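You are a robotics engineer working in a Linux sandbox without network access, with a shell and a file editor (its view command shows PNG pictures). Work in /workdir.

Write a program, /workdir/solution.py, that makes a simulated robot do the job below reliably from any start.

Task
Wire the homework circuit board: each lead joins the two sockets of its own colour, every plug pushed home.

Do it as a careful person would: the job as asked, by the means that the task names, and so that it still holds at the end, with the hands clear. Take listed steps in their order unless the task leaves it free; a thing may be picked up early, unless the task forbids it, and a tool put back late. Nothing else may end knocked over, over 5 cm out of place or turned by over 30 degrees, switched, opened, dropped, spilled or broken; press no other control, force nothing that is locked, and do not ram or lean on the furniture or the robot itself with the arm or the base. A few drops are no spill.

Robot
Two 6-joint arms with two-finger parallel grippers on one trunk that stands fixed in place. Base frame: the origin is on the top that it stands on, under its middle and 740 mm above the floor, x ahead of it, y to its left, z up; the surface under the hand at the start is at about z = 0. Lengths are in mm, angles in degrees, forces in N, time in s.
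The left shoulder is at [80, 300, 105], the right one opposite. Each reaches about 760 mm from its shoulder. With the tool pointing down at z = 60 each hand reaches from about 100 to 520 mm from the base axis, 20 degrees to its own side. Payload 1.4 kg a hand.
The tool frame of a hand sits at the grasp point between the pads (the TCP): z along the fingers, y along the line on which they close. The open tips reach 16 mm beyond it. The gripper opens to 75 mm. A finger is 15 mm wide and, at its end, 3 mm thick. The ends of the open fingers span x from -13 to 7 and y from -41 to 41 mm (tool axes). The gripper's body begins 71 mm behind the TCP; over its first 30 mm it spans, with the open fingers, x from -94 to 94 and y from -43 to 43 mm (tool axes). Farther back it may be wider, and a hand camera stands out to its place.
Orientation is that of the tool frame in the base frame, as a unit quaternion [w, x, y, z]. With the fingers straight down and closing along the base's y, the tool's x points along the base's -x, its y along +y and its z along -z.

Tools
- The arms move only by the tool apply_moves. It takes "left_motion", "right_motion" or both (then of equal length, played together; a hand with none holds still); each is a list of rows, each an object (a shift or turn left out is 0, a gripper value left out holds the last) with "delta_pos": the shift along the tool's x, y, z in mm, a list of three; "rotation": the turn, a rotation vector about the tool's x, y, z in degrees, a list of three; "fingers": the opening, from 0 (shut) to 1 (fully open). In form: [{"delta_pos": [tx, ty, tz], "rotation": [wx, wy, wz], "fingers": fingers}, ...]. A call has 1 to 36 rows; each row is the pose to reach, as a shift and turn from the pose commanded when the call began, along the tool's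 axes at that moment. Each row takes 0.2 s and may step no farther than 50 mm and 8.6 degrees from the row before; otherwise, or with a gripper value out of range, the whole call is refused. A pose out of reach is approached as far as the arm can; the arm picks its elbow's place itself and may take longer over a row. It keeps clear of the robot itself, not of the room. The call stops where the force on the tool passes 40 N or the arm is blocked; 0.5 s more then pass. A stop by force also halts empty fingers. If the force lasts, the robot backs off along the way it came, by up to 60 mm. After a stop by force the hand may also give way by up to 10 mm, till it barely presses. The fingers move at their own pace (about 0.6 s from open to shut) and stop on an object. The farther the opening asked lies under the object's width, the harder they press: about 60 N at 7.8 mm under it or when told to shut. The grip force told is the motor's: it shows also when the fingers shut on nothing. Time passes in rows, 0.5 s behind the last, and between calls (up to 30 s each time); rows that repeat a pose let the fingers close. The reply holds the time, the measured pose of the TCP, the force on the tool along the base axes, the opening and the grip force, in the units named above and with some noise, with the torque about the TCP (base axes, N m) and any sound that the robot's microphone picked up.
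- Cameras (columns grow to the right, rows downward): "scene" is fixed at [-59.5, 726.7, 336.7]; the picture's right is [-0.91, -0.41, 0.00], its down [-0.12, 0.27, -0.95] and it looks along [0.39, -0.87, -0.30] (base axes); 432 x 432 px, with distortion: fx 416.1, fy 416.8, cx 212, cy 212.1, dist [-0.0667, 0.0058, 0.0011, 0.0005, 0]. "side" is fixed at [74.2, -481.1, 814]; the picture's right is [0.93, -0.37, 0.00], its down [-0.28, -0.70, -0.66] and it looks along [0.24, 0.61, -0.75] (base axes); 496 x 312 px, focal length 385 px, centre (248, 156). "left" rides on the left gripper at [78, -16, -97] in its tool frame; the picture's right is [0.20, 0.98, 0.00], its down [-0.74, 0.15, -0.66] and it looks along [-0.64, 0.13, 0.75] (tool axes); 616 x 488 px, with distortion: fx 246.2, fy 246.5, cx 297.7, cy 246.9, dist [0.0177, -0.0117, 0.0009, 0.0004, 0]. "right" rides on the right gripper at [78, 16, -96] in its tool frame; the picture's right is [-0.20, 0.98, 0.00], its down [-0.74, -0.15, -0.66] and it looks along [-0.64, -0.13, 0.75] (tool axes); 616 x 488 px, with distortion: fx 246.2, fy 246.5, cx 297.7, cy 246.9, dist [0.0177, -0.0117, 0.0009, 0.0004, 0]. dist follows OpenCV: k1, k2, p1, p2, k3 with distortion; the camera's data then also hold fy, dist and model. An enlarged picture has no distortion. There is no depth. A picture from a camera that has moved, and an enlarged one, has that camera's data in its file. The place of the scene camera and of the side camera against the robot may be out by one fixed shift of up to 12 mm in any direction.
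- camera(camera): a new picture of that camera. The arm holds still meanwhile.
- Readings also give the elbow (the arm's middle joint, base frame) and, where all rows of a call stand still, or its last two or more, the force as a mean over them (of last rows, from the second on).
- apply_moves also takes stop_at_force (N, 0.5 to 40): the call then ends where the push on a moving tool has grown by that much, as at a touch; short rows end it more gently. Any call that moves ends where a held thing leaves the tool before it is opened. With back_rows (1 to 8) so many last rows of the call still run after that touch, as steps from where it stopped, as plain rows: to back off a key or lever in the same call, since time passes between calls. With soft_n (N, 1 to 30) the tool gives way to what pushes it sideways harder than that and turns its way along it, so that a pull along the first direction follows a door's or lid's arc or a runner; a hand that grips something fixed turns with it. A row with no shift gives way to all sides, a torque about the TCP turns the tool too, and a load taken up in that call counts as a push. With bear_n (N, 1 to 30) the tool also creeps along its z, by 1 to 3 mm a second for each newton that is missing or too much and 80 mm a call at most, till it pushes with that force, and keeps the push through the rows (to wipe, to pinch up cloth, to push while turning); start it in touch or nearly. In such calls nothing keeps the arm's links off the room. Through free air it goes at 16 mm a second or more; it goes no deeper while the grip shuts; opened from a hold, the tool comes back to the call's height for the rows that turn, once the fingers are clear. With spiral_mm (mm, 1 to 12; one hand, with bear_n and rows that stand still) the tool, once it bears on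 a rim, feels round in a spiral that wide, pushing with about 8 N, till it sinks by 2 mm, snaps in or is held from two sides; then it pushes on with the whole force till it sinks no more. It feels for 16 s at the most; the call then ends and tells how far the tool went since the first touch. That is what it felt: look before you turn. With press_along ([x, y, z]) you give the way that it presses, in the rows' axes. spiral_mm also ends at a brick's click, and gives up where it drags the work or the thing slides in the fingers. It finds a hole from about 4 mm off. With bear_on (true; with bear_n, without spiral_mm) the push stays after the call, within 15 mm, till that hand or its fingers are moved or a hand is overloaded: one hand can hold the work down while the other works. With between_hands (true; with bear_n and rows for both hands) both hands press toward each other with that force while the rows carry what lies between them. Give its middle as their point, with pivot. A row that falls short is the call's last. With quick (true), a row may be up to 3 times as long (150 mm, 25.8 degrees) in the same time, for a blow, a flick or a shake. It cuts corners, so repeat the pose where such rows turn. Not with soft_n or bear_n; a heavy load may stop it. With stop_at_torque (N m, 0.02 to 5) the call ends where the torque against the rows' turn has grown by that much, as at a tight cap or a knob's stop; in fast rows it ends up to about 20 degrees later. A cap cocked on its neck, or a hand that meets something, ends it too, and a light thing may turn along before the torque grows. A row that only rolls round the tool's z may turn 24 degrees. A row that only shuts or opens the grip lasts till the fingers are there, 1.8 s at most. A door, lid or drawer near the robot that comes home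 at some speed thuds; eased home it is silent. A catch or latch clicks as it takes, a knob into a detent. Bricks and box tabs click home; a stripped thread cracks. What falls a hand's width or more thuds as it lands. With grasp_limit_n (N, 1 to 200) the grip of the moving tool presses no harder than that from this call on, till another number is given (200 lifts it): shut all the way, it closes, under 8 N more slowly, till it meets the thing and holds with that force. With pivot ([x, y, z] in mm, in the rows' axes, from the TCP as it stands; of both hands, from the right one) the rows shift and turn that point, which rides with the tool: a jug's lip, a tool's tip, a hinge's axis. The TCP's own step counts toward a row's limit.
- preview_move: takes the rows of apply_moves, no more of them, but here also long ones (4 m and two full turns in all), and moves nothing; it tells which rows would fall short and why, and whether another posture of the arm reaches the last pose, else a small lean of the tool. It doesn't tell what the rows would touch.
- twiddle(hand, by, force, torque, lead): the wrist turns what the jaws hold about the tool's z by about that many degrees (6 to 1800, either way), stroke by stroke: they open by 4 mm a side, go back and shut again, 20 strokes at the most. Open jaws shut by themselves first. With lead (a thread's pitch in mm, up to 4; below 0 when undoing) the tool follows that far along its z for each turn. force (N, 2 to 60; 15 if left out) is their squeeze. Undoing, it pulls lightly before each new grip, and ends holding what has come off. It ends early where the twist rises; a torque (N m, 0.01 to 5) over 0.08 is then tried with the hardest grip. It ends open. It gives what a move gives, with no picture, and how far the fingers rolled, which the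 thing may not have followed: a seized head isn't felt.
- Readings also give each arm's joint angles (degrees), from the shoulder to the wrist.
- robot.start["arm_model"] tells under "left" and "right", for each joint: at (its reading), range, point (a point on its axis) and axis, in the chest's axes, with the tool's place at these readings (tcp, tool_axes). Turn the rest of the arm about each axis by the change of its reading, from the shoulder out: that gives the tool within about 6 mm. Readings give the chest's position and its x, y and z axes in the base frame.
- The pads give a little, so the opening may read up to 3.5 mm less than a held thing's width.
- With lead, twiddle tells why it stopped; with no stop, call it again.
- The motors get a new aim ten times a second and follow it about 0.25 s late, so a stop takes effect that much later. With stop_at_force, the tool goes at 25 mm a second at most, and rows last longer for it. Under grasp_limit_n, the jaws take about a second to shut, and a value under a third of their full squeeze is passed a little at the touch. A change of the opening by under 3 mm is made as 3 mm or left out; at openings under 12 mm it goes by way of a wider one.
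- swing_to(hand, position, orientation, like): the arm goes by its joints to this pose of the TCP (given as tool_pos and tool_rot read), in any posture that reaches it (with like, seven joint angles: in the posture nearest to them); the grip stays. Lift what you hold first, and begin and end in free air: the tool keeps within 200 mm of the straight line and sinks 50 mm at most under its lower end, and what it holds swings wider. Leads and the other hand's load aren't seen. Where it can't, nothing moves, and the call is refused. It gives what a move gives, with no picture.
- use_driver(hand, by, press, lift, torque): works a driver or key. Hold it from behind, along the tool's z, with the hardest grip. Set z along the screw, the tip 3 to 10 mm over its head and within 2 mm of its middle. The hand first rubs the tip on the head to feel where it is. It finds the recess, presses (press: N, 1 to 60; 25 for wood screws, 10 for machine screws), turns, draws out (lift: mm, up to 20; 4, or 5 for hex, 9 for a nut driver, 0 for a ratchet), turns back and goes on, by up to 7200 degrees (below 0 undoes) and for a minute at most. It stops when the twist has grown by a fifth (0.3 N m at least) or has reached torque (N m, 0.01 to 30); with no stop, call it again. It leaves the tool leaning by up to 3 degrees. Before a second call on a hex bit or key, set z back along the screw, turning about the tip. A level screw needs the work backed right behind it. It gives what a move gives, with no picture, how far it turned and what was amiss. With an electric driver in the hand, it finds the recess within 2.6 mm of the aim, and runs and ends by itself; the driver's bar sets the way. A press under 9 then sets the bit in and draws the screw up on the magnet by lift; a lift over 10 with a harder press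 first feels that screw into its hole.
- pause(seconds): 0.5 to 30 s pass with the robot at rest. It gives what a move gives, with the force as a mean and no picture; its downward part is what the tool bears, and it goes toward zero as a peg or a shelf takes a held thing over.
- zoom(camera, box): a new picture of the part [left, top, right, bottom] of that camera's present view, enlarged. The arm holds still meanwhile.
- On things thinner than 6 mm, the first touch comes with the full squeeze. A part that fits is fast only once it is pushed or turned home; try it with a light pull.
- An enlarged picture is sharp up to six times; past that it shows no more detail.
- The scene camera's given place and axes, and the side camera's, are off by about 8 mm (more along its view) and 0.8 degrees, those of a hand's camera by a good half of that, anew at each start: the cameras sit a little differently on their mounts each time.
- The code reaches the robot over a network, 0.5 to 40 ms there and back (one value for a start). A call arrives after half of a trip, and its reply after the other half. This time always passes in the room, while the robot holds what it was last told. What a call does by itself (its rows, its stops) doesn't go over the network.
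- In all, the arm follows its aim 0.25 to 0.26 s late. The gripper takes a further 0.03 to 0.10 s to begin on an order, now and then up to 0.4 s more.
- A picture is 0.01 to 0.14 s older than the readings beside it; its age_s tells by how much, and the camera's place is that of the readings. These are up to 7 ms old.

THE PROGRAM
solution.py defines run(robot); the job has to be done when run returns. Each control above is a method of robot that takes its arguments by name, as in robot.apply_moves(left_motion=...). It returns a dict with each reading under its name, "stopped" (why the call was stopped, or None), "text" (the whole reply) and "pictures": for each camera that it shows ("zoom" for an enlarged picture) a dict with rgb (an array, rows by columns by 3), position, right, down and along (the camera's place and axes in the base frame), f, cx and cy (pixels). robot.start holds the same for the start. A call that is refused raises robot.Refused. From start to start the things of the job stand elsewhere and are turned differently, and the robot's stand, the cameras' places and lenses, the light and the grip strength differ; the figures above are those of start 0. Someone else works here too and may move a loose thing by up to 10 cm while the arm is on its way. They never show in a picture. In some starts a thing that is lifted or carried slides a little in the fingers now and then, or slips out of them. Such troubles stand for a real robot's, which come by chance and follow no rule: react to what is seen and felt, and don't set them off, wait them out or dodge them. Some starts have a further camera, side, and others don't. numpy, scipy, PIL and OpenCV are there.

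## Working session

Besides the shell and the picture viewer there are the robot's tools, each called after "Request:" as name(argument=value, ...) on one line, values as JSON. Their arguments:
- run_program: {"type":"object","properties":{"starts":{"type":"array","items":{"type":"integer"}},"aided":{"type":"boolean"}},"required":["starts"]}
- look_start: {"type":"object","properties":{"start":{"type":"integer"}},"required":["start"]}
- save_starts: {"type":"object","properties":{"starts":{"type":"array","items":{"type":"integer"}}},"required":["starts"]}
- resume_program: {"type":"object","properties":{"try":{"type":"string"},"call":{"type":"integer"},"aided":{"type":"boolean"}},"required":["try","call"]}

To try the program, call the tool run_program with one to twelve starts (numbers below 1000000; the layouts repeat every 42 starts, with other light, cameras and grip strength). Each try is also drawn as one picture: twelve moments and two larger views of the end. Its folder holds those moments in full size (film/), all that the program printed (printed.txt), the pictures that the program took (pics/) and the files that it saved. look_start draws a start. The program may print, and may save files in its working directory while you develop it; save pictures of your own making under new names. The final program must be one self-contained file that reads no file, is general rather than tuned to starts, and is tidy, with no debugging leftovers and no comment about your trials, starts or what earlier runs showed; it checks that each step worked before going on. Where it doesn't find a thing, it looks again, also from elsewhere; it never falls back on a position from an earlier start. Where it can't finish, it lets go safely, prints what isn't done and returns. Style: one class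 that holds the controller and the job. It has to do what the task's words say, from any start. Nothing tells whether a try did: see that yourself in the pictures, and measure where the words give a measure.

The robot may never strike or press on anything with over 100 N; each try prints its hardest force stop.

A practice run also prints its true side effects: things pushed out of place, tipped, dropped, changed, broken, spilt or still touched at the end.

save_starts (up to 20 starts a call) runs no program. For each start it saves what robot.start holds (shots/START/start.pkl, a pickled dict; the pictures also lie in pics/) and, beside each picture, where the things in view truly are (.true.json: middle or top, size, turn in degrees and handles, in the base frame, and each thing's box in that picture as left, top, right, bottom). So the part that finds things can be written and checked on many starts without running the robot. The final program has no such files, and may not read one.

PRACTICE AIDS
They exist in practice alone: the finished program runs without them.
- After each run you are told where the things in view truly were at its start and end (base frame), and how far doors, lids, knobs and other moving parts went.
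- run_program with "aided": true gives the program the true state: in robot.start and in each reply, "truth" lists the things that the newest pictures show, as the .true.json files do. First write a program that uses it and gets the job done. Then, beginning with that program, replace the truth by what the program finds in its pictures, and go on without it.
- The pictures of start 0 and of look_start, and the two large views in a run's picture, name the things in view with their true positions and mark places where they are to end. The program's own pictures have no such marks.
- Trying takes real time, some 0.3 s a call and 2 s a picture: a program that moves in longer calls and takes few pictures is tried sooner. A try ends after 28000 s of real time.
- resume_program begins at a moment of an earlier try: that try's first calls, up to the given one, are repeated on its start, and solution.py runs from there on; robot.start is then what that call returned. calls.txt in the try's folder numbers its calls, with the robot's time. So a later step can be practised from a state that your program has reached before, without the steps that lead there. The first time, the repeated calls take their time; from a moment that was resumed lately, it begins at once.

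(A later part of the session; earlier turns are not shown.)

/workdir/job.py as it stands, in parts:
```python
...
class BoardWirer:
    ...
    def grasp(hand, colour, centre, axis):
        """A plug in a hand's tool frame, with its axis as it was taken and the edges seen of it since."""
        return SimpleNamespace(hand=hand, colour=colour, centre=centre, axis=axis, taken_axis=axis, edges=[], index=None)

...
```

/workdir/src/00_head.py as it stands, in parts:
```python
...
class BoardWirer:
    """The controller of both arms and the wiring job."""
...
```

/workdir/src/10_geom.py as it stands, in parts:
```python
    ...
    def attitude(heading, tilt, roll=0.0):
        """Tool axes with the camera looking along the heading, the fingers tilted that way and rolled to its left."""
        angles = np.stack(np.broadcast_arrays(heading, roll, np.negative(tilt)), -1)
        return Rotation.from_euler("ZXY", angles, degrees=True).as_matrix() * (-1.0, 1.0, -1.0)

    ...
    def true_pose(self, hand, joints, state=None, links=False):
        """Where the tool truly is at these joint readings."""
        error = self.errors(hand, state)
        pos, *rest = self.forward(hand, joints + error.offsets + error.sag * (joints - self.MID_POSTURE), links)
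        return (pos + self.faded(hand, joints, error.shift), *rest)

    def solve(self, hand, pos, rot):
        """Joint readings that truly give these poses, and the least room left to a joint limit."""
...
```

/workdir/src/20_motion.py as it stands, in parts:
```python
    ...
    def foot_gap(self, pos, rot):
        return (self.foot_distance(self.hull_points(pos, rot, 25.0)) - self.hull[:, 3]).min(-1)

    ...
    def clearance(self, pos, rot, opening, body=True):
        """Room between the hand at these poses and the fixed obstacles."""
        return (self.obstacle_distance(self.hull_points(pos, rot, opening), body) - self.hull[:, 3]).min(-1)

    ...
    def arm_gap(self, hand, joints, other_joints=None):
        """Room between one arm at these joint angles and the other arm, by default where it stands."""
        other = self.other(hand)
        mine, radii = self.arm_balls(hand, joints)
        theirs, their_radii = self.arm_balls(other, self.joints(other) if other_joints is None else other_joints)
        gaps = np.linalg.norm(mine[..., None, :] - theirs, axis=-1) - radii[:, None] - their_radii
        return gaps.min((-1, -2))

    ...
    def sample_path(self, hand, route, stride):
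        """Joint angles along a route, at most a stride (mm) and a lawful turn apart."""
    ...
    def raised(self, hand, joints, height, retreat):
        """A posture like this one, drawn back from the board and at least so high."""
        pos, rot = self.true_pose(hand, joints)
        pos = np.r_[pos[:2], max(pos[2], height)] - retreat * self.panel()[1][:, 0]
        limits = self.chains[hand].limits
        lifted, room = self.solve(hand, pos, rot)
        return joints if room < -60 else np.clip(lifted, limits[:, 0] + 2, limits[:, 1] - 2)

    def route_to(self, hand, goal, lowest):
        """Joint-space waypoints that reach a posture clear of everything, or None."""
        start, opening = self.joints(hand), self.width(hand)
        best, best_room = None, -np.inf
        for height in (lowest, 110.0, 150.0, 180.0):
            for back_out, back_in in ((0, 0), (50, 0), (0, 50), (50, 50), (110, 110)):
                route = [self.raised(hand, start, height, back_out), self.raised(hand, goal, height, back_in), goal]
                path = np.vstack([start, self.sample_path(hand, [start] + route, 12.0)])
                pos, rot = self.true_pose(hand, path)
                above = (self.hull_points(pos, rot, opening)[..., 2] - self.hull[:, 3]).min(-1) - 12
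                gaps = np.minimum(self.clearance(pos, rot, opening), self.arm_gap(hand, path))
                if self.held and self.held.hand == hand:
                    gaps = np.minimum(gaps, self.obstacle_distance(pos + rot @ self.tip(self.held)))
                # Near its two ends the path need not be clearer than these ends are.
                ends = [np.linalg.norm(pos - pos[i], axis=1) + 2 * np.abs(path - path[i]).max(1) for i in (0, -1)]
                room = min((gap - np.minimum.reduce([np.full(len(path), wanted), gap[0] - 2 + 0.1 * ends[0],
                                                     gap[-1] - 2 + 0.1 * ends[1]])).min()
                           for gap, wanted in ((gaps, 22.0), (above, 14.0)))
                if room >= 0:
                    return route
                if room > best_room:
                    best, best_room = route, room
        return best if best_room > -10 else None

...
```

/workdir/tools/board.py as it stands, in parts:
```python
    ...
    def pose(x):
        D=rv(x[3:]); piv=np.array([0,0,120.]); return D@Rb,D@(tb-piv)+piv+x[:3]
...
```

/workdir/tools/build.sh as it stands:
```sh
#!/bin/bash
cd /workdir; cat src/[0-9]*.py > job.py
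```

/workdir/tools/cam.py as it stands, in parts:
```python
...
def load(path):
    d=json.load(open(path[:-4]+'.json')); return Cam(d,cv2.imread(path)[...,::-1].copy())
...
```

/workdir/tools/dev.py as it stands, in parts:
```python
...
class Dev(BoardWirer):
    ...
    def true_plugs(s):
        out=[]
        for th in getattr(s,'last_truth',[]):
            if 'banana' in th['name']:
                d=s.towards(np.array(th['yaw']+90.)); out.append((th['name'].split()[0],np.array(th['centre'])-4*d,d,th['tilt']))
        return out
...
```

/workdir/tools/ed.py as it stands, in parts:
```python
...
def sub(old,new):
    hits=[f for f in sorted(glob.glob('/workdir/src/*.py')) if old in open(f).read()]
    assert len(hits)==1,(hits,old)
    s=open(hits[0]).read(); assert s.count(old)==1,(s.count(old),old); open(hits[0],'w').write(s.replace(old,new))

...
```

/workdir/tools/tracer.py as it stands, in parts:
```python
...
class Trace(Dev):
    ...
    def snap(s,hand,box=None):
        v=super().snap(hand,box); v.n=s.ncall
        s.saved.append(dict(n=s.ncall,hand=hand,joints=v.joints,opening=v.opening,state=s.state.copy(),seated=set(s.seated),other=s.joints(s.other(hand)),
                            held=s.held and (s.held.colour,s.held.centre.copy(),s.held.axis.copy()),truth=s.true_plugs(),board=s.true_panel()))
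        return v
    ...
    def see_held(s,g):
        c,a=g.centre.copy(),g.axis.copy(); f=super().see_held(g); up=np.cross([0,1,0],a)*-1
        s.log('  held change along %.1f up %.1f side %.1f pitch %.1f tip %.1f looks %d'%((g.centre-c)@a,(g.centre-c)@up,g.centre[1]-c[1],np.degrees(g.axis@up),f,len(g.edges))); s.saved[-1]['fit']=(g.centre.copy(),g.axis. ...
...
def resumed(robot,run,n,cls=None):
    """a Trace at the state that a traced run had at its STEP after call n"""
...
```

```bash
cd /workdir && sl(){ awk -F'[][ ]' -v a=$2 -v b=$3 '$2>=a && $2<=b' runs/$1/trace.txt | cut -c1-220; echo; }; sl 023_start4 198 214; sl 023_start4 592 622; sl 023_start8 84 112;  sl 023_start6 88 160
```

```text
[198 296s] STEP seated [3, 7]
[200 300s] survey right [183. -96. 151.] red(181,-199,-134|1.22) red(174,-101,-147|1.21) blue(214,204,91|0.91) blue(255,200,82|0.79)
[201 300s]   inspect red [ 181. -199.] -> [ 181.  -198.6    6.1] -134 score 1.29 lead 1.00 sup 1.00 true [ 181.8 -199.1    6. ] -134 tilt 90
[202 300s]   inspect red [ 174. -101.] -> [ 173.9 -101.1    5.8] -147 score 1.28 lead 1.00 sup 0.97 true [ 174.4 -101.8    6. ] -147 tilt 90
[203 300s]   preview left [ 189. -190.   17.] 62 True
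[203 300s] PLAN red [ 181. -199.] left flip 0.0 skew 0.0 roll 0.0 tilt 35.0 ahead 11.2 open 25.0 cost 0.0 land None
[207 313s]   inspect red [ 181. -199.] -> [ 170.  -213.2    7. ] -136 score 0.97 lead 0.50 sup 0.94 true [ 181.8 -199.1    6. ] -134 tilt 90
[207 313s] TROUBLE the red plug is not where it was seen
[209 315s] STEP seated [3, 7]
[213 324s] survey right [ 208. -192.  153.] red(172,-102,-147|1.20) red(180,-199,-133|1.25)
[214 324s]   inspect red [ 180. -199.] -> [ 179.7 -198.7    5.8] -134 score 1.29 lead 1.00 sup 1.00 true [ 181.8 -199.1    6. ] -134 tilt 90

[592 871s]   preview left [160. 252.  21.] 36 True
[593 871s]   preview left [156. 256.  17.] 19 False
[594 871s]   preview left [156. 256.  17.] 16 False
[595 871s]   preview left [157. 256.  17.] 9 False
[596 871s]   preview left [161. 257.  21.] 37 True
[597 871s]   preview right [164. 249.  13.] 38 True
[597 871s] PLAN yellow [156. 257.] right flip 0.0 skew 20.0 roll 0.0 tilt 60.0 ahead 11.2 open 27.0 cost 7.1 land (array([283., 281.,  13.]), 50)
[601 884s]   inspect yellow [156. 257.] -> None true [156.6 255.3   6. ] 113 tilt 90
[601 884s] TROUBLE the yellow plug is not where it was seen
[603 886s] STEP seated [1, 2, 3, 4, 5, 6, 7]
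[607 895s] survey left [167. 259. 152.] yellow(156,256,113|1.20)
[608 895s]   inspect yellow [156. 256.] -> [155.9 256.9   6.2] 112 score 1.25 lead 0.83 sup 1.00 true [156.6 255.3   6. ] 113 tilt 90
[609 895s]   preview left [162. 256.  22.] 36 True
[610 895s]   preview left [156. 256.  17.] 19 True
[611 895s]   preview right [163. 249.  13.] 38 True
[611 895s] PLAN yellow [156. 257.] right flip 0.0 skew 20.0 roll 0.0 tilt 60.0 ahead 11.2 open 27.0 cost 7.5 land (array([283., 281.,  13.]), 50)
[615 908s]   inspect yellow [156. 257.] -> None true [156.6 255.3   6. ] 113 tilt 90
[615 908s] TROUBLE the yellow plug is not where it was seen
[617 910s] STEP seated [1, 2, 3, 4, 5, 6, 7]
[621 919s] survey left [171. 262. 148.] yellow(156,256,113|1.21) black(256,68,-176|0.84)
[622 919s]   inspect yellow [156. 256.] -> [156.2 256.8   6.2] 112 score 1.25 lead 0.83 sup 1.00 true [156.6 255.3   6. ] 113 tilt 90

[86 129s] survey left [342. 176. 153.] blue(294,289,101|1.07) blue(254,281,102|1.18) black(345,171,77|1.04)
[87 129s]   inspect black [345. 171.] -> [345.2 171.9   5.8] 79 score 1.22 lead 0.94 sup 0.97 true [344.2 172.1   6. ] 79 tilt 90
[87 129s] PLAN black [345. 172.] right flip 0.0 skew 0.0 roll 0.0 tilt 40.0 ahead 13.2 open 19.0 cost 4.5 land None
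[91 143s]   inspect black [345. 172.] -> [344.4 177.5   5.9] 79 score 1.15 lead 0.61 sup 1.00 true [344.2 172.1   6. ] 79 tilt 90
[93 144s]   low look [346.1 175.6   5.8] 79 sup 1.00
[96 147s]   touch right off [ 0.7 -0.1  4.3] F [-2.0, -1.7, -2.0]
[100 150s]   touch right off [-0.3 -0.2 -2.3] F [0.0, -0.5, -2.0]
[101 151s]   shut 11.2
[102 153s]     reply stopped in row 4 (right hand): the held thing left the tool; the commanded pose is now the measured one {}
[102 153s] TROUBLE the right hand was stopped in row 4 (right hand): the held thing left the tool; the commanded pose is now the measured one
[103 158s] STEP seated [7]
[106 166s] survey left [216. 105. 148.] yellow(151,224,87|1.25) yellow(192,222,87|1.22) blue(296,282,96|0.70) blue(253,281,94|0.79) black(340,153,79|0.83)
[107 166s]   inspect black [340. 153.] -> [341.3 154.4   5.9] 79 score 1.24 lead 0.96 sup 0.90 true [341.2 155.1   6. ] 78 tilt 90
[107 166s] PLAN black [341. 154.] right flip 0.0 skew 0.0 roll 0.0 tilt 40.0 ahead 11.2 open 25.0 cost 2.8 land None
[111 178s]   inspect black [341. 154.] -> [343.8 159.5   5.9] 79 score 0.96 lead 0.59 sup 0.84 true [341.2 155.1   6. ] 78 tilt 90

[89 142s] survey left [339. 172. 149.] blue(264,158,91|0.84) black(340,175,55|1.10)
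[90 142s]   inspect black [340. 175.] -> [340.2 176.1   5.6] 56 score 1.21 lead 0.85 sup 1.00 true [337.6 174.8   6. ] 54 tilt 90
[90 142s] PLAN black [340. 176.] right flip 0.0 skew 0.0 roll 0.0 tilt 30.0 ahead 7.0 open 19.0 cost 2.8 land None
[94 155s]   inspect black [340. 176.] -> [340.7 177.7   5.6] 56 score 0.84 lead 0.66 sup 0.68 true [337.6 174.8   6. ] 54 tilt 90
[96 157s]   low look [341.  177.2   5.7] 49 sup 0.65
[99 160s]   touch right off [ 6.3  5.6 13.5] F [-4.1, -8.8, -0.7]
[103 164s]   touch right off [-7.  -8.  -9.1] F [0.7, 1.3, 0.9]
[104 165s]   shut 0.3
[106 167s] TROUBLE the fingers did not close on the black plug alone
[108 168s] STEP seated [3]
[112 177s] survey left [337. 170. 151.] blue(263,157,90|0.85) black(345,176,81|0.90)
[113 177s]   inspect black [345. 176.] -> [345.6 176.8   5.6] 80 score 1.19 lead 0.88 sup 1.00 true [343.2 176.1   6. ] 79 tilt 90
[113 177s] PLAN black [346. 177.] left flip 180.0 skew 0.0 roll 0.0 tilt 30.0 ahead 10.0 open 25.0 cost 4.5 land (array([292., 230.,  17.]), 80)
[115 184s]   inspect black [346. 177.] -> [345.5 173.4   6.1] 82 score 0.71 lead 0.69 sup 0.61 true [343.2 176.1   6. ] 79 tilt 90
[117 185s]   low look [345.4 173.7   6. ] 83 sup 0.58
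[120 188s]   touch left off [ 0.6 -0.3  0.8] F [1.0, -0.1, 2.8]
[121 189s]   shut 10.8
[122 191s]   picked w 10.8 58.5 held [-2.1 -0.  13.8]
[126 196s]   touch left off [ 1.9 -0.   1. ] F [1.4, -0.4, 2.0]
[128 198s] STEP seated [3]
[130 203s] survey left [288. 223. 152.] blue(264,156,90|1.15) blue(222,157,90|0.72)
[132 206s] survey left [220.  30. 149.] yellow(146,185,93|0.90) yellow(188,188,93|0.82) blue(221,157,88|0.93) blue(262,157,87|0.86) black(292,221,85|0.90)
[134 209s] survey left [198. 179. 152.] yellow(189,188,94|0.78) blue(221,157,92|0.84) blue(263,158,93|0.84)
[137 216s] survey right [227. -90. 151.] red(217,-264,-167|1.22) red(210,-224,-168|1.22) blue(220,157,89|0.82) blue(262,157,87|0.96) black(291,219,86|0.68)
[140 222s] survey left [297. 351. 152.] blue(265,159,92|1.09)
[143 228s] survey right [ 327. -240.  151.] 
[146 234s] survey left [110. 110. 153.] yellow(145,185,94|0.89) yellow(186,187,94|1.02) red(217,-262,-162|1.07) red(210,-223,-166|1.12)
[149 242s] survey right [ 107. -111.  151.] yellow(189,193,95|0.75) red(220,-263,-172|1.00) blue(264,161,83|0.71) blue(223,162,84|0.71) black(294,225,82|0.84) black(81,-209,1|0.63)
[150 242s]   inspect black [  81. -209.] -> None true [378.1 144.7  45. ] -10 tilt 89
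[153 252s] survey left [466. 376. 153.] 
[156 258s] survey right [ 350. -137.  153.] 
[156 258s] TROUBLE no loose black plug is to be seen
[156 258s] STEP seated [3]
[159 264s] survey left [291. 223. 151.] blue(264,157,90|1.12) black(294,221,92|0.69)
[160 264s]   inspect black [294. 221.] -> [294.5 221.8   5.7] 86 score 0.91 lead 0.75 sup 0.94 true [292.9 221.    6. ] 89 tilt 90
[160 264s] PLAN black [294. 222.] right flip 0.0 skew 0.0 roll 0.0 tilt 35.0 ahead 11.2 open 19.0 cost 0.5 land None
```

```bash
cd /workdir && cat src/30_camera.py src/40_panel.py src/50_plugs.py
```

```text
    # ------------------------------------------------------------------ cameras

    @staticmethod
    def told_pose(picture):
        axes = np.array([picture["right"], picture["down"], picture["along"]]).T
        return np.array(picture["position"]), Rotation.from_matrix(axes).as_matrix()

    def read_mount(self, hand):
        """The place and axes of a hand's camera in its tool frame, as the robot tells them."""
        pos, rot = self.read_pose(hand)
        place, axes = self.told_pose(self.robot.start["pictures"][hand])
        return (place - pos) @ rot, rot.T @ axes

    def snap(self, hand, box=None):
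        """A picture of a hand's camera, or of a part of its view, with the posture it was taken in."""
        if box is None:
            data = self.robot.camera(camera=hand)["pictures"][hand]
        else:
            data = self.robot.zoom(camera=hand, box=[int(round(edge)) for edge in box])["pictures"]["zoom"]
        place, axes = self.told_pose(data)
        rot = axes @ self.mounts[hand][1].T
        pos = place - rot @ self.mounts[hand][0]
        view = self.make_view(hand, data, self.inverse(hand, pos, rot, self.joints(hand))[0])
        view.log = np.log(view.rgb.astype(np.float32) + 8)
        return view

    def make_view(self, hand, data, joints):
        lens = np.array([[data["f"], 0, data["cx"]], [0, data.get("fy", data["f"]), data["cy"]], [0, 0, 1.0]])
        return self.place_view(SimpleNamespace(hand=hand, rgb=np.asarray(data["rgb"]), opening=self.width(hand), lens=lens,
                                               dist=np.array(data.get("dist", np.zeros(5)), float), joints=joints))

    def close_look(self, hand, point, reach, board=True):
        """An enlarged and painted view of what lies within reach of a point."""
        wide = self.make_view(hand, self.robot.start["pictures"][hand], self.joints(hand))
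        size, distance = np.array(wide.rgb.shape[1::-1]), np.linalg.norm(point - wide.origin)
        half = np.clip(reach * wide.lens[0, 0] / distance, 41, 200) * size / size[1]
        middle = np.clip(self.project(wide, point), half, size - half)
        return self.paint(self.snap(hand, np.r_[middle - half, middle + half]), distance, board)

    def camera_in_tool(self, hand, state=None):
        error, (place, axes) = self.errors(hand, state), self.mounts[hand]
        return place + axes @ error.camera_shift, self.turn(error.camera_turn) @ axes

    def camera_pose(self, hand, joints, state=None):
        pos, rot = self.true_pose(hand, joints, state)
        place, axes = self.camera_in_tool(hand, state)
        return pos + rot @ place, rot @ axes

    def place_view(self, view):
        """Gives a view its true pose by the present calibration."""
        view.origin, view.axes = self.camera_pose(view.hand, view.joints)
        view.tool = self.true_pose(view.hand, view.joints)
        return view

    @staticmethod
    def pixels(view, points):
        """Pixels of points given in the camera's frame."""
        depth = np.maximum(points[..., 2], 1e-3)
        x, y = points[..., 0] / depth, points[..., 1] / depth
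        k1, k2, p1, p2, k3 = view.dist
        r2 = np.minimum(x * x + y * y, 3.0)
        gain = 1 + r2 * (k1 + r2 * (k2 + r2 * k3))
        u = x * gain + 2 * p1 * x * y + p2 * (r2 + 2 * x * x)
        v = y * gain + 2 * p2 * x * y + p1 * (r2 + 2 * y * y)
        return np.stack([view.lens[0, 0] * u + view.lens[0, 2], view.lens[1, 1] * v + view.lens[1, 2]], -1)

    def project(self, view, points):
        return self.pixels(view, (points - view.origin) @ view.axes)

    @staticmethod
    def inside(view, pixels, margin=1):
        height, width = view.rgb.shape[:2]
        return ((pixels > margin) & (pixels < (width - 1 - margin, height - 1 - margin))).all(-1)

    @staticmethod
    def sample(image, pixels):
        grid = np.clip(pixels.reshape(-1, pixels.shape[-2], 2), -9, 9000).astype(np.float32)
        values = cv2.remap(image, grid[..., 0], grid[..., 1], cv2.INTER_LINEAR, borderMode=cv2.BORDER_REPLICATE)
        return values.reshape(pixels.shape[:-1] + image.shape[2:])

    @staticmethod
    def tint(log):
        """Redness, blueness and lightness from the logarithms of the colour channels."""
        return np.stack([log[..., 0] - log[..., 1], log[..., 2] - log[..., 1], 0.7 * log.mean(-1)], -1)

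    def paint_tint(self, name):
        return self.tint(np.log(np.array(self.PAINT[name], np.float32) + 8))

    # ------------------------------------------------------------------ the panel

    def panel_outline(self):
        """Points on the rims of the discs and on the frame lines, with what is expected across them."""
        points, normals, discs = [], [], []
        for index, centre in enumerate(self.SOCKETS):
            for angle in np.arange(24) * np.pi / 12:
                normal = np.array([0, np.cos(angle), np.sin(angle)])
                points.append(centre + self.DISC_RADIUS * normal), normals.append(normal), discs.append(index)
            for across in np.linspace(-14, 14, 5):
                for height in self.FRAME_LINES:
                    points.append(centre + (0, across, height)), normals.append(self.UP), discs.append(-1)
        discs = np.array(discs)
        contrast = [self.paint_tint(name) - self.paint_tint("panel") for name in self.SOCKET_COLOURS]
        channels = [{"yellow": 2, "blue": 0}.get(name, 1) for name in self.SOCKET_COLOURS]
        return SimpleNamespace(points=np.array(points), normals=np.array(normals), discs=discs,
                               contrast=np.array(contrast + [self.UP])[discs], channel=np.array(channels + [1])[discs])

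    def panel_guesses(self, view, distances, yaws):
        """The best places for the row of discs, by matching it on upright planes in front of the camera."""
        step = 4
        across, up = np.meshgrid(np.arange(-168.0, 169.0), np.arange(20.0, -21.0, -1))
        row = np.zeros(across.shape + (3,), np.float32) + self.paint_tint("panel")
        for centre, name in zip(self.SOCKETS, self.SOCKET_COLOURS):
            row[np.hypot(across + centre[1], up) < self.DISC_RADIUS] = self.paint_tint(name)
        row = cv2.GaussianBlur(row, (0, 0), step / 2)[::step, ::step].copy()
        image = cv2.GaussianBlur(self.tint(view.log), (0, 0), 1)
        across, up = np.meshgrid(np.arange(-480, 481, step), np.arange(64, -65, -step))
        plane = np.stack([0 * across, -across, up], -1)
        guesses = []
        for yaw in yaws:
            axes = self.turn([0, 0, yaw])
            for distance in distances:
                points = np.r_[view.origin[:2], self.SOCKET_HEIGHT] + (plane + (distance, 0, 0)) @ axes.T
                scores = cv2.matchTemplate(self.sample(image, self.project(view, points)), row, cv2.TM_CCOEFF_NORMED)
                _, score, _, (column, line) = cv2.minMaxLoc(scores)
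                guesses.append((score, points[line + row.shape[0] // 2, column + row.shape[1] // 2], axes))
        return [guess[1:] for guess in sorted(guesses, key=lambda guess: -guess[0])[:6]]

    def panel_edges(self, view, origin, axes, reach):
        """Seeks each outline point within reach of its place; gives which were found, and their rays."""
        outline, gap = self.outline, 6
        offsets = np.arange(-reach - 2, reach + 2.01, 0.25)
        points = (outline.points[:, None] + offsets[:, None] * outline.normals[:, None]) @ axes.T + origin
        pixels = self.pixels(view, points)
        found = (self.inside(view, pixels) & (points[..., 2] > 20)).all(1)
        logs, rows = self.sample(view.log, pixels), np.arange(len(points))
        grey = logs[rows, :, outline.channel]
        inner, outer = self.tint(logs[:, :-2 * gap]), self.tint(logs[:, 2 * gap:])
        pale = (np.abs(outer[..., 0]) < 0.35) & (np.abs(outer[..., 1] + 0.1) < 0.45)
        size = np.linalg.norm(outline.contrast, axis=1, keepdims=True)
        along = ((inner - outer) * outline.contrast[:, None]).sum(-1) / size
        right_colour = (along > 0.8 * np.linalg.norm(inner - outer, axis=-1)) & (along > 0.25 * size)
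        rise = np.exp(grey[:, gap + 2:2 - gap]) - np.exp(grey[:, gap - 2:-gap - 2])
        before, middle, after = grey[:, :-2 * gap], grey[:, gap:-gap], grey[:, 2 * gap:]
        dark_line = (np.minimum(before, after) - middle > 0.04) & (np.abs(before - after) < 0.25)
        scores = pale * np.where(outline.discs[:, None] >= 0, right_colour * rise,
                                 dark_line * ((before + after) / 2 - middle))
        peak, best = scores.argmax(1), scores.max(1)
        weights = np.maximum(scores - 0.6 * best[:, None], 0) * (np.abs(np.arange(scores.shape[1]) - peak[:, None]) <= gap)
        offset = weights @ offsets[gap:-gap] / (weights.sum(1) + 1e-9)
        found &= (best > 0) & (peak > 0) & (peak < scores.shape[1] - 1)
        return found, (outline.points + offset[:, None] * outline.normals) @ axes.T + origin

    def fit_panel(self, view, origin, axes):
        """Fits the panel's pose in the camera's frame, from a guess in the base frame."""
        outline, pivot = self.outline, np.array([0.0, 0.0, 150.0])
        origin, axes = (origin - view.origin) @ view.axes, view.axes.T @ axes
        prior = np.diag(np.r_[[15.0] * 3, [3.0] * 3] ** -2)

        def moved(change):
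            turn = self.turn(change[3:])
            return turn @ (origin - pivot) + pivot + change[:3], turn @ axes

        def misses(change, rays, chosen):
            centre, frame = moved(change)
            eye, rays, discs = -centre @ frame, rays[chosen] @ frame, outline.discs[chosen]
            hits = eye - rays * eye[0] / rays[:, :1]
            return np.where(discs >= 0, np.linalg.norm(hits - self.SOCKETS[discs], axis=1) - self.DISC_RADIUS,
                            hits[:, 2] - outline.points[chosen, 2])

        change = np.zeros(6)
        for reach in (8.0, 5.0, 3.0, 1.5):
            found, rays = self.panel_edges(view, *moved(change), reach)
            chosen = found & ((outline.discs >= 0) | (reach <= 3))
            if chosen.sum() < 20:
                return None
            for step in range(5):
                miss, jac = self.jacobian(lambda c: misses(c, rays, chosen), change)
                weights = 4 / (1 + (miss / max(0.3, reach / (2 + step))) ** 2) ** 2
                information = jac.T @ (jac * weights[:, None])
                change -= np.linalg.solve(information + prior, jac.T @ (weights * miss) + prior @ change)
        good = np.flatnonzero(chosen)[np.abs(misses(change, rays, chosen)) < 0.6]
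        rims = np.bincount(outline.discs[good] + 1, minlength=9)[1:]
        if (rims >= 10).sum() < 2 or len(good) < max(45, 0.6 * chosen.sum()):
            return None
        centre, frame = moved(change)
        return SimpleNamespace(origin=centre, axes=frame, pivot=pivot, support=len(good), rims=rims,
                               cov=np.linalg.inv(information / 2 + prior))

    def search_panel(self, view):
        """Finds the panel anywhere in a view; three discs must be there, as two colours occur twice."""
        fits = [self.fit_panel(view, *guess)
                for guess in self.panel_guesses(view, 110 * 1.04 ** np.arange(40), range(-42, 43, 6))]
        fits = [fit for fit in fits if fit and (fit.rims >= 10).sum() >= 3]
        return max(fits, key=lambda fit: fit.support, default=None)

    # ------------------------------------------------------------------ calibration

    def absorb(self, mismatch, noise):
        """Updates the calibration and the panel's pose so that a mismatch goes toward zero."""
        state = self.state
        for _ in range(2):
            miss, jac = self.jacobian(mismatch, state)
            gain = self.cov @ jac.T @ np.linalg.inv(jac @ self.cov @ jac.T + noise)
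            state = self.state - gain @ (miss + jac @ (self.state - state))
        self.state, self.cov = state, self.cov - gain @ jac @ self.cov

    def loosen_panel(self, shift, turn):
        """Allows for the board having moved on the table."""
        self.cov[[-4, -3, -1], [-4, -3, -1]] += np.array([shift, shift, turn]) ** 2

    def see_panel(self, view, search=False):
        """Measures the panel in a view and learns from it. Gives the fit, or None if it is not seen."""
        fit = self.fit_panel(view, *self.panel()) if self.board_known else None
        if search and (fit is None or fit.support < 90):
            fit = max(filter(None, [fit, self.search_panel(view)]), key=lambda f: f.support, default=None)
        if fit is None:
            return None

        def mismatch(state):
            eye, eye_axes = self.camera_pose(view.hand, view.joints, state)
            origin, axes = self.panel(state)
            turn = eye_axes.T @ axes @ fit.axes.T
            shift = (origin - eye) @ eye_axes - fit.pivot - turn @ (fit.origin - fit.pivot)
            return np.r_[shift, self.turn_vector(turn)]

        noise = fit.cov + np.diag(np.r_[[0.8] * 3, [0.25] * 3] ** 2)
        miss, jac = self.jacobian(mismatch, self.state)
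        if not self.board_known or miss @ np.linalg.solve(jac @ self.cov @ jac.T + noise, miss) > 30:
            seen = view.origin + view.axes @ fit.origin
            self.state[[-4, -3, -1]] = *seen[:2], self.bearing(view.axes @ fit.axes[:, 0])
            self.loosen_panel(50.0, 10.0)
        self.absorb(mismatch, noise)
        self.board_known = True
        self.place_view(view)
        return fit

    def see_fingers(self, views):
        """Places the camera against the fingers, by the outline that stays the same in several views."""
        view = views[0]
        corners = self.FINGER_OUTLINE + (0, view.opening / 2, 0)
        pieces = [a + (b - a) * (np.arange(count)[:, None] + 0.5) / count
                  for a, b, count in zip(corners, corners[1:], (14, 6, 2, 12, 6))]
        ways = np.repeat(self.unit(np.diff(corners, axis=0)), [len(piece) for piece in pieces], axis=0)
        points = np.vstack(pieces + [piece * (1, -1, 1) for piece in pieces])
        ways = np.vstack([ways, ways * (-1, 1, -1)])
        greys = [cv2.GaussianBlur(seen.log.mean(-1), (0, 0), 0.7) for seen in views]
        slopes = np.median(np.gradient(greys, axis=(2, 1)), axis=1).transpose(1, 2, 0).astype(np.float32)

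        def expected(state, shift=0.0):
            place, axes = self.camera_in_tool(view.hand, state)
            return self.pixels(view, (points + shift - place) @ axes)

        normals = self.unit(expected(self.state, 0.1 * ways) - expected(self.state))[:, ::-1] * (1, -1)
        axes, steps = self.camera_in_tool(view.hand)[1], np.arange(-10, 10.1, 0.5)
        shifts = np.array([axes @ (x, y, z) for x in steps for y in steps for z in (-6, -3, 0, 3, 6)])
        trials = expected(self.state, shifts[:, None])
        pixels = trials[np.minimum((self.sample(slopes, trials) * normals).sum(-1), 0.08).sum(-1).argmax()]
        offsets = np.arange(-2.5, 2.51, 0.25)
        rise = (self.sample(slopes, pixels[:, None] + offsets[:, None] * normals[:, None]) * normals[:, None]).sum(-1)
        weights = np.maximum(rise - 0.6 * rise.max(1, keepdims=True), 0) + 1e-9
        edges = pixels + (weights @ offsets / weights.sum(1))[:, None] * normals
        clear = rise.max(1) > 0.03
        if clear.mean() < 0.7:
            return False
        self.absorb(lambda state: ((expected(state) - edges) * normals).sum(1)[clear], np.eye(clear.sum()) * 0.8 ** 2)
        return True

    def find_board(self, hand):
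        """Looks for the board from one high place after another."""
        side = 1 if hand == "left" else -1
        for x, y, z, heading in ((250, 150, 215, -8), (210, 60, 200, 5), (230, 260, 215, -25), (190, 200, 190, 0)):
            pos = np.array([x, side * y, z], float)
            self.travel(hand, pos, self.attitude(side * heading + (side < 0) * 12, 36), lowest=150.0)
            view = self.snap(hand)
            if self.see_panel(view, search=True):
                return view
        raise self.Trouble("the board is not to be seen")

    def calibrate(self, hand):
        """Views the panel in varied postures to learn the arm's joint offsets and the camera's place."""
        side = 1 if hand == "left" else -1
        views = [self.find_board(hand)]
        # Each stand: distance in front of the panel, place along it, height, heading and tilt.
        stands = [(130, -60, 130, 10, 15), (100, -40, 110, 35, 38), (150, 110, 120, -35, 8),
                  (90, 120, 110, -25, 42), (110, 40, 90, 0, 30), (160, 0, 150, 30, 25)]
        for ahead, along, height, heading, tilt in stands:
            origin, axes = self.panel()
            rot = self.attitude(self.state[-1] + side * heading, tilt)
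            for nearer in range(0, 200, 25):
                pos = origin * (1, 1, 0) + axes @ (-ahead, side * (along + nearer), height)
                if self.solve(hand, pos, rot)[1] > 4 and self.clearance(pos, rot, self.FULL_OPENING) > 25:
                    self.travel(hand, pos, rot)
                    views.append(self.snap(hand))
                    self.see_panel(views[-1], search=len(views) < 4)
                    break
        if len(views) < 3 or not self.see_fingers(views):
            raise self.Trouble(f"the {hand} camera does not show its fingers")
        return [self.place_view(view) for view in views]

    def leave_start(self, hand):
        """Rises clear of anything on the table, then draws back."""
        pos, rot = self.pose(hand)
        self.move(hand, np.r_[pos[:2], 142.0], rot @ self.turn([0, -3, 0]), opening=self.FULL_OPENING)
        self.move(hand, np.array([pos[0] - 40, pos[1], 185.0]), self.attitude(0, 12), stride=25.0)

    # ------------------------------------------------------------------ seeing plugs

    def hidden(self, view, board=True):
        """The pixels taken up by the hand's own fingers, and by the board and the other arm."""
        pos, rot = view.tool
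        pad = self.FINGER_OUTLINE[:5]
        root = np.array([(6, 0, -10.5), (6, 7.2, -10.5), (-29.2, 0, -14), (-29.2, 8, -14), (6, 0, -52), (6, 26, -52),
                         (-60, 0, -45), (-60, 45, -45)])
        solids = [pos + ((part + (0, view.opening / 2, 0)) * (1, side, 1)) @ rot.T
                  for part in (pad, root) for side in (-1, 1)]
        solids.append(pos + self.corners((-95, -80, -71), (0, 80, -56)) @ rot.T)
        if board:
            origin, axes = self.panel()
            boxes = [((0, -171, -44), (100, 171, 37))] + self.FITTINGS + self.plug_boxes()
            solids += [origin + self.corners(low, high) @ axes.T for low, high in boxes]
            other = self.other(view.hand)
            solids += [centre + self.corners([-radius] * 3, [radius] * 3)
                       for centre, radius in zip(*self.arm_balls(other, self.joints(other)))]
        mask = np.zeros(view.rgb.shape[:2], np.uint8)
        for solid in solids:
            local = (np.linspace(solid[:, None], solid, 8).reshape(-1, 3) - view.origin) @ view.axes
            local = local[local[:, 2] > 0.3 * np.linalg.norm(local, axis=1)]
            if len(local) > 2:
                cv2.fillConvexPoly(mask, cv2.convexHull(np.int32(self.pixels(view, local))), 1)
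        return cv2.dilate(mask, np.ones((int(view.lens[0, 0] / 60),) * 2, np.uint8)) > 0

    @staticmethod
    def corners(low, high):
        return np.array(np.meshgrid(*zip(low, high)), float).reshape(3, -1).T

    def paint(self, view, distance, board=True):
        """Gives a view maps of how much each pixel looks like each lead (0 to 1), and of what is hidden."""
        scale = view.lens[0, 0] / distance
        log = cv2.GaussianBlur(view.log, (0, 0), 0.5 + 0.12 * scale)
        tint, hidden, window = self.tint(log)[..., :2], self.hidden(view, board), (int(26 * scale) | 1,) * 2
        dark = cv2.morphologyEx(np.where(hidden, 0, log[..., 0]), cv2.MORPH_CLOSE, np.ones(window)) - log[..., 0]
        pale = ~hidden & (np.abs(tint - (0.1, -0.2)) < 0.3).all(-1) & (dark < 0.4)
        weight = pale.astype(np.float32)[..., None] + np.zeros(2, np.float32)
        usual = np.median(tint[pale], axis=0) if pale.any() else np.zeros(2, np.float32)
        ground = (cv2.blur(tint * weight, window) + 0.05 * usual) / (cv2.blur(weight, window) + 0.05)
        red, blue = np.moveaxis(tint - ground, -1, 0)
        maps = {"yellow": (-blue - 0.18) / 0.5, "red": (red - 0.3) / 0.55, "blue": (blue - red - 0.4) / 0.8}
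        maps = {name: np.clip(level, 0, 1) for name, level in maps.items()}
        # Black plastic is greyer than a shadow on the table, as well as darker.
        black = np.minimum((dark + 4 * np.minimum(blue - red, 0.25) - 0.55) / 0.9, (dark - 0.15) / 0.4)
        coloured = cv2.dilate(sum(maps.values()), np.ones((2 * int(1 + 0.3 * scale) + 1,) * 2))
        maps["black"] = np.clip(black, 0, 1) * np.clip(1.3 - 3 * coloured, 0, 1)
        glint = cv2.getStructuringElement(cv2.MORPH_ELLIPSE, (int(3.5 * scale) | 1,) * 2)
        view.maps = {name: cv2.morphologyEx(level, cv2.MORPH_CLOSE, glint) for name, level in maps.items()}
        view.smooth = log
        view.hidden, view.pale = hidden.astype(np.float32), pale.astype(np.float32)
        return view

    def silhouette(self, centre, axis, eye):
        """Points on the outline of barrels as seen from the eye, and the outward directions there."""
        side = self.unit(np.cross(axis, eye - centre))[..., None, :]
        axis, centre = axis[..., None, :], centre[..., None, :]
        near = np.cross(side, axis)
        along = np.linspace(-12, 12, 9)[:, None]
        points = [centre + along * axis + sign * self.RADIUS * side for sign in (-1, 1)]
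        normals = [sign * side + 0 * along for sign in (-1, 1)]
        for end, angles in ((self.FRONT, np.linspace(-60, 60, 7)), (self.REAR, [-66, -54, -42, 42, 54, 66])):
            angles = np.radians(angles)[:, None]
            sight = self.unit(eye - centre - end * axis)
            facing = (sight * axis).sum(-1, keepdims=True) * np.sign(end)
            bulge = -near * np.where(facing > 0, 1, -1)
            points.append(centre + end * axis + (self.RADIUS - 0.3) * (np.sin(angles) * side + np.cos(angles) * bulge))
            normals.append(self.unit(np.sin(angles) * np.abs(facing) * side
                                     + np.cos(angles) * np.sign(end) * np.cross(sight, side)))
        return np.concatenate(points, -2), np.concatenate(normals, -2)

    def level(self, view, colour, points):
        """How much the view shows a colour at these points, and whether it can tell."""
        pixels = self.project(view, points)
        return self.sample(view.maps[colour], pixels), self.inside(view, pixels) & (self.sample(view.hidden, pixels) < 0.5)

    def plug_score(self, view, colour, centre, axis):
        """How well plugs at these poses match the view: outline, filling, and a cord at the rear alone."""
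        outline = self.outline_score(view, colour, centre, axis)
        side = self.unit(np.cross(axis, view.origin - centre))
        ends = []
        for sign in (-1, 1):
            strip = centre[..., None, None, :] + (sign * np.array([18, 21, 25, 30, 36, 42])[:, None, None] * axis[..., None, None, :]
                                                  + np.arange(-3, 4, 1.5)[:, None] * side[..., None, None, :])
            level, seen = self.level(view, colour, strip)
            ends.append(np.where(seen, level, 0.4).max(-1).mean(-1))
        return outline + 0.3 * (ends[0] - ends[1]), ends[0] - ends[1]

    def fit_plug(self, view, colour, place, spread, reaches=(4.0, 2.5, 1.5)):
        """Fits a barrel's outline. Place gives its centre and axis from parameters whose spread is known."""
        change, prior = np.zeros(len(spread)), np.diag(np.array(spread, float) ** -2)
        for reach in reaches:
            points, normals = self.silhouette(*place(change), view.origin)
            offsets = np.linspace(-reach - 0.8, reach + 0.8, 2 * int(5 * reach) + 9)
            levels, seen = self.level(view, colour, points[:, None] + offsets[:, None] * normals[:, None])
            drop = (levels[:, :-8] - levels[:, 8:]) * seen[:, :-8] * seen[:, 8:]
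            drop *= 1 - 0.3 * np.abs(offsets[4:-4]) / reach
            close = np.abs(np.arange(drop.shape[1]) - drop.argmax(1)[:, None]) <= 6
            weights = np.maximum(drop - 0.6 * drop.max(1, keepdims=True), 0) * close + 1e-9
            sights = self.unit(points + (weights @ offsets[4:-4] / weights.sum(1))[:, None] * normals - view.origin)
            across = self.unit(normals - sights * (normals * sights).sum(1, keepdims=True))
            found = drop.max(1) > 0.2
            for step in range(3):
                miss, jac = self.jacobian(lambda c: ((self.silhouette(*place(c), view.origin)[0] - view.origin)
                                                     * across).sum(1), change)
                weights = 4 * found / (1 + (miss / max(0.6, reach / (1 + step))) ** 2) ** 2
                information = jac.T @ (jac * weights[:, None]) + prior
                change -= np.linalg.solve(information, jac.T @ (weights * miss) + prior @ change)
        centre, axis = place(change)
        return SimpleNamespace(colour=colour, centre=centre, axis=axis, change=change, cov=np.linalg.inv(information),
                               support=(found & (np.abs(miss) < 0.9)).mean(), visible=seen[:, seen.shape[1] // 2].mean())

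    def fit_lying(self, view, colour, centre, axis):
        """Fits a plug that lies on the table, or on a cord, near this pose."""
        heading, start = self.bearing(axis), np.r_[centre[:2], self.RADIUS]

        def place(change):
            return start + change[:3], self.unit(self.towards(heading + change[3]) + self.UP * np.radians(change[4]))

        return self.fit_plug(view, colour, place, (10, 10, 0.7, 20, 1.5))

    def spot_plugs(self, view, colours=None):
        """All plugs that lie on the table in a view."""
        found = []
        unfit = (self.unit(view.origin - self.table_grid)[..., 2] < 0.33) | (self.foot_distance(self.table_grid) < 12)
        for colour in colours or view.maps:
            level, seen = self.level(view, colour, self.table_grid + (0, 0, self.RADIUS))
            depth = cv2.distanceTransform(np.uint8(seen & (level > 0.4)), cv2.DIST_L2, 5) * self.CELL
            depth[unfit] = 0
            for _ in range(8):
                cell = np.unravel_index(depth.argmax(), depth.shape)
                if depth[cell] < 4.0:
                    break
                seed = self.table_grid[cell] + (0, 0, self.RADIUS)
                axes = self.towards(np.arange(0.0, 360, 10))[:, None, None]
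                centres = seed + np.arange(-12, 13, 2)[:, None, None] * axes + np.arange(-3, 4, 1.5)[:, None] * np.cross(self.UP, axes)
                axes = np.broadcast_to(axes, centres.shape)
                best = np.unravel_index(self.plug_score(view, colour, centres, axes)[0].argmax(), centres.shape[:-1])
                plug = self.fit_lying(view, colour, centres[best], axes[best])
                plug.score, plug.lead = self.plug_score(view, colour, plug.centre, plug.axis)
                ring = self.project(view, plug.centre + 24 * self.towards(np.arange(0.0, 360, 15)))
                good = (plug.score > 0.5 and plug.support > max(0.45, 0.6 * plug.visible)
                        and self.sample(view.pale + 0.5 * view.hidden, ring).mean() > 0.3)
                depth[np.linalg.norm(self.table_grid[..., :2] - seed[:2], axis=-1) < 7] = 0
                if good and all(self.segment_distance(plug.centre, other, -14, 14) > 9 for other in found):
                    depth[self.segment_distance(self.table_grid + (0, 0, self.RADIUS), plug, -18, 18) < 8] = 0
                    plug.range = np.linalg.norm(plug.centre - view.origin) ** 2 / view.origin[2] / view.lens[0, 0]
                    found.append(plug)
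        return found

    def tip(self, plug):
        return plug.centre + self.TIP * plug.axis

    @staticmethod
    def segment_distance(points, plug, rear, front):
        """Distance from points to a stretch of a plug's axis."""
        along = np.clip((points - plug.centre) @ plug.axis, rear, front)
        return np.linalg.norm(points - plug.centre - along[..., None] * plug.axis, axis=-1)
```

```bash
cd /workdir && cat tools/offline.py tools/ed.py tools/mont.py; ls shots | head -50; ls shots/0 shots/0/pics 2>/dev/null | head -20; du -sh runs; find runs -name "*.png" | wc -l
```

```text
"""replay saved pictures as views"""
import sys,glob,json,pickle,cv2,numpy as np
sys.path.insert(0,'/workdir'); sys.path.insert(0,'/workdir/tools')
from types import SimpleNamespace
from job import BoardWirer
np.set_printoptions(precision=1,suppress=True,linewidth=170)
def wirer(start=0,cls=BoardWirer):
    st=pickle.load(open(f'/workdir/shots/{start}/start.pkl','rb'))
    return cls(SimpleNamespace(start=st))
def loadview(w,path,hand=None,opening=75.):
    d=json.load(open(path[:-4]+'.json')); hand=hand or ('left' if 'left' in path else 'right')
    place,axes=w.told_pose(d); rot=axes@w.mounts[hand][1].T; pos=place-rot@w.mounts[hand][0]
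    v=SimpleNamespace(hand=hand,rgb=cv2.imread(path)[...,::-1].copy(),opening=opening,joints=w.inverse(hand,pos,rot)[0],
        lens=np.array([[d['f'],0,d['cx']],[0,d.get('fy',d['f']),d['cy']],[0,0,1.]]),dist=np.array(d.get('dist',np.zeros(5)),float),path=path)
    v.log=np.log(v.rgb.astype(np.float32)+8)
    return w.place_view(v)

def replay(run):
    """the views of a traced run, in order: gives (wirer, list of (record, path))"""
    start=int(run.split('start')[-1]); w=wirer(0)
    try: w=BoardWirer(SimpleNamespace(start=pickle.load(open(f'/workdir/runs/{run}/points.pkl','rb'))[0]['start']))
    except Exception: w=wirer(start)
    recs=pickle.load(open(f'/workdir/runs/{run}/views.pkl','rb'))
    files=sorted((f for f in glob.glob(f'/workdir/runs/{run}/pics/*.png') if not f.split('/')[-1].startswith('000_')),key=lambda f:int(f.split('/')[-1].split('_')[0]))
    if int(run[:3])<22:
        for r in recs: r['state']=convert(w,r['state'])
    return w,{r['n']:(r,f) for r,f in zip(recs,files)}
def restore(w,rec,path):
    w.state=rec['state'].copy(); w.seated=set(rec['seated']); w.board_known=True
    v=loadview(w,path,rec['hand'],rec['opening']); v.joints=rec['joints']; w.place_view(v)
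    w.joints=lambda h,rec=rec: rec['joints'] if h==rec['hand'] else rec['other']
    return v
def draw(w,v,im,c,a,col):
    P,_=w.silhouette(c,a,v.origin)
    for u in w.project(v,P): cv2.circle(im,(int(round(u[0])),int(round(u[1]))),2,col,-1)
    u=w.project(v,c+30*a); cv2.drawMarker(im,(int(u[0]),int(u[1])),col,cv2.MARKER_CROSS,12,1)

def convert(w,st):
    st=st.copy()
    for i,h in enumerate(w.HANDS): st[i*18+15:i*18+18]+=np.radians(st[i*18:i*18+6])@w.chains[h].levers
    return st
import glob
def sub(old,new):
    hits=[f for f in sorted(glob.glob('/workdir/src/*.py')) if old in open(f).read()]
    assert len(hits)==1,(hits,old)
    s=open(hits[0]).read(); assert s.count(old)==1,(s.count(old),old); open(hits[0],'w').write(s.replace(old,new))

import re
def method(name,new):
    for f in sorted(glob.glob('/workdir/src/*.py')):
        s=open(f).read(); m=re.search(r'^    def '+name+r'\(.*?(?=^    (?:def |@|# ---)|^def |\Z)',s,re.S|re.M)
        if m: open(f,'w').write(s[:m.start()]+(new.strip('\n')+'\n\n' if new.strip() else '')+s[m.end():]); return
    raise KeyError(name)
import sys,cv2,numpy as np
def mont(files,cols,out,scale=1.0,labels=None):
    ims=[cv2.imread(f) if isinstance(f,str) else f for f in files]
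    ims=[cv2.resize(i,None,fx=scale,fy=scale,interpolation=cv2.INTER_AREA if scale<1 else cv2.INTER_CUBIC) for i in ims]
    h=max(i.shape[0] for i in ims); w=max(i.shape[1] for i in ims)
    rows=(len(ims)+cols-1)//cols
    M=np.zeros((rows*h,cols*w,3),np.uint8)
    for k,i in enumerate(ims):
        r,c=divmod(k,cols); M[r*h:r*h+i.shape[0],c*w:c*w+i.shape[1]]=i
        lab=labels[k] if labels else (files[k] if isinstance(files[k],str) else str(k))
        cv2.putText(M,lab[-34:],(c*w+3,r*h+14),cv2.FONT_HERSHEY_SIMPLEX,0.45,(0,255,255),1)
    cv2.imwrite(out,M)
if __name__=='__main__':
    mont(sys.argv[4:],int(sys.argv[2]),sys.argv[1],float(sys.argv[3]))
0
1
10
11
12
13
14
15
16
17
18
19
2
20
21
22
23
24
25
26
27
28
29
3
4
5
6
7
8
9
shots/0:
pics
start.pkl

shots/0/pics:
000_left.json
000_left.png
000_left.true.json
000_right.json
000_right.png
000_right.true.json
000_scene.json
000_scene.png
000_scene.true.json
000_side.json
000_side.png
000_side.true.json
420M	runs
46
```

```bash
cd /workdir && cat > /tmp/rt.py <<'E'
import sys; sys.path.insert(0,'/workdir/tools')
from offline import *
run='023_start10'
pts=pickle.load(open(f'runs/{run}/points.pkl','rb')); w=BoardWirer(SimpleNamespace(start=pts[0]['start']))
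recs={r['n']:r for r in pickle.load(open(f'runs/{run}/views.pkl','rb'))}
r=recs[504]; w.state=r['state']; w.seated=r['seated']; w.board_known=True
w.joints=lambda h: r['joints'] if h==r['hand'] else r['other']; w.width=lambda h: 11.
h='right'; print(r['joints'],w.pose(h)[0],w.chains[h].limits)
goal,room=w.solve(h,np.array([209,84,51.]),w.attitude(-20,40)); print(goal,room)
start=r['joints']
for height in (90,110,150,180):
  for bo,bi in ((0,0),(50,0),(0,50),(-50,-50),(-80,-80),(-120,-120)):
    route=[w.raised(h,start,height,bo),w.raised(h,goal,height,bi),goal]
    path=np.vstack([start,w.sample_path(h,[start]+route,12.)]); pos,rot=w.true_pose(h,path)
    c=w.clearance(pos,rot,11.); print(height,bo,bi,'clear',c[0].round(),c.min().round(),c.argmin(),len(c),c[-1].round(),'foot',w.foot_gap(pos,rot).min().round(),'arm',w.arm_gap(h,path).min().round())
E
python /tmp/rt.py; sed -n '375,392p' runs/023_start11/calls.txt | cut -c1-160
```

```text
[ 79.8  20.6  99.6  22.3  73.5 -18.4] [108.5 168.1  65.5] [[-148.  173.]
 [ -88.  118.]
 [   2.  175.]
 [ -88.   88.]
 [   2.  178.]
 [-118.  118.]]
[ 78.5  35.6  76.6  75.1 129.1 102.6] 12.864119335049708
90 0 0 clear 49.0 -10.0 21 48 61.0 foot -10.0 arm 50.0
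90 50 0 clear 49.0 -28.0 18 50 61.0 foot -28.0 arm 47.0
90 0 50 clear 49.0 -27.0 24 51 61.0 foot -27.0 arm 49.0
90 -50 -50 clear 49.0 34.0 44 52 61.0 foot 38.0 arm 57.0
90 -80 -80 clear 49.0 21.0 49 56 61.0 foot 51.0 arm 56.0
90 -120 -120 clear 49.0 -7.0 48 62 61.0 foot 51.0 arm 53.0
110 0 0 clear 49.0 -8.0 21 50 61.0 foot -8.0 arm 46.0
110 50 0 clear 49.0 -27.0 19 51 61.0 foot -27.0 arm 43.0
110 0 50 clear 49.0 -24.0 24 53 61.0 foot -24.0 arm 45.0
110 -50 -50 clear 49.0 38.0 26 54 61.0 foot 38.0 arm 55.0
110 -80 -80 clear 49.0 31.0 46 57 61.0 foot 51.0 arm 56.0
110 -120 -120 clear 49.0 3.0 49 63 61.0 foot 51.0 arm 53.0
150 0 0 clear 49.0 1.0 23 58 61.0 foot 1.0 arm 43.0
150 50 0 clear 49.0 -22.0 20 58 61.0 foot -22.0 arm 34.0
150 0 50 clear 49.0 -14.0 21 59 61.0 foot -14.0 arm 41.0
150 -50 -50 clear 49.0 49.0 0 60 61.0 foot 49.0 arm 50.0
150 -80 -80 clear 49.0 41.0 58 65 61.0 foot 51.0 arm 50.0
150 -120 -120 clear 49.0 29.0 41 57 61.0 foot 29.0 arm 49.0
180 0 0 clear 49.0 11.0 23 65 61.0 foot 11.0 arm 29.0
180 50 0 clear 49.0 -15.0 20 65 61.0 foot -15.0 arm 25.0
180 0 50 clear 49.0 -5.0 22 65 61.0 foot -5.0 arm 10.0
180 -50 -50 clear 49.0 11.0 36 54 61.0 foot 11.0 arm 47.0
180 -80 -80 clear 49.0 20.0 39 56 61.0 foot 20.0 arm 46.0
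180 -120 -120 clear 49.0 31.0 44 60 61.0 foot 31.0 arm 44.0
375 586.3 s zoom
376 586.6 s camera
377 587.6 s apply_moves
378 587.6 s zoom
379 587.9 s camera
380 590.1 s apply_moves
381 590.1 s camera
382 595.1 s apply_moves
383 599.9 s apply_moves
384 604.2 s apply_moves
385 608.6 s apply_moves
386 612.9 s apply_moves
387 615.7 s apply_moves
388 616.4 s apply_moves
389 616.4 s camera
390 617.7 s apply_moves
391 620.7 s apply_moves
392 621.7 s apply_moves
```

```bash
cd /workdir && python - <<'E'
import sys; sys.path.insert(0,'tools')
from ed import *
sub("((0, 0), (50, 0), (0, 50), (50, 50), (110, 110)):","((0, 0), (50, 0), (0, 50), (50, 50), (110, 110), (-50, -50), (-90, -90)):")
E
bash tools/build.sh
cat > solution.py <<'E'
import sys; sys.path.insert(0,'/workdir/tools')
from tracer import *
def run(robot):
    s=resumed(robot,'023_start11',341)
    r={r['n']:r for r in pickle.load(open('/workdir/runs/023_start11/views.pkl','rb'))}[378]
    s.state=r['state']; s.held=s.grasp('right',*r['held'])
    s.see_held(s.held); s.snap('right'); s.snap('left')
    P,R=s.pose('right'); print('held',r['held'],'->',s.held.centre,s.held.axis)
    for a,b,d,t in s.true_plugs():
        if a=='blue': print((b-P)@R,t)
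    pickle.dump(s.saved,open('views.pkl','wb')); pickle.dump(s.points,open('points.pkl','wb'))
E
```

```text
(no output)
```

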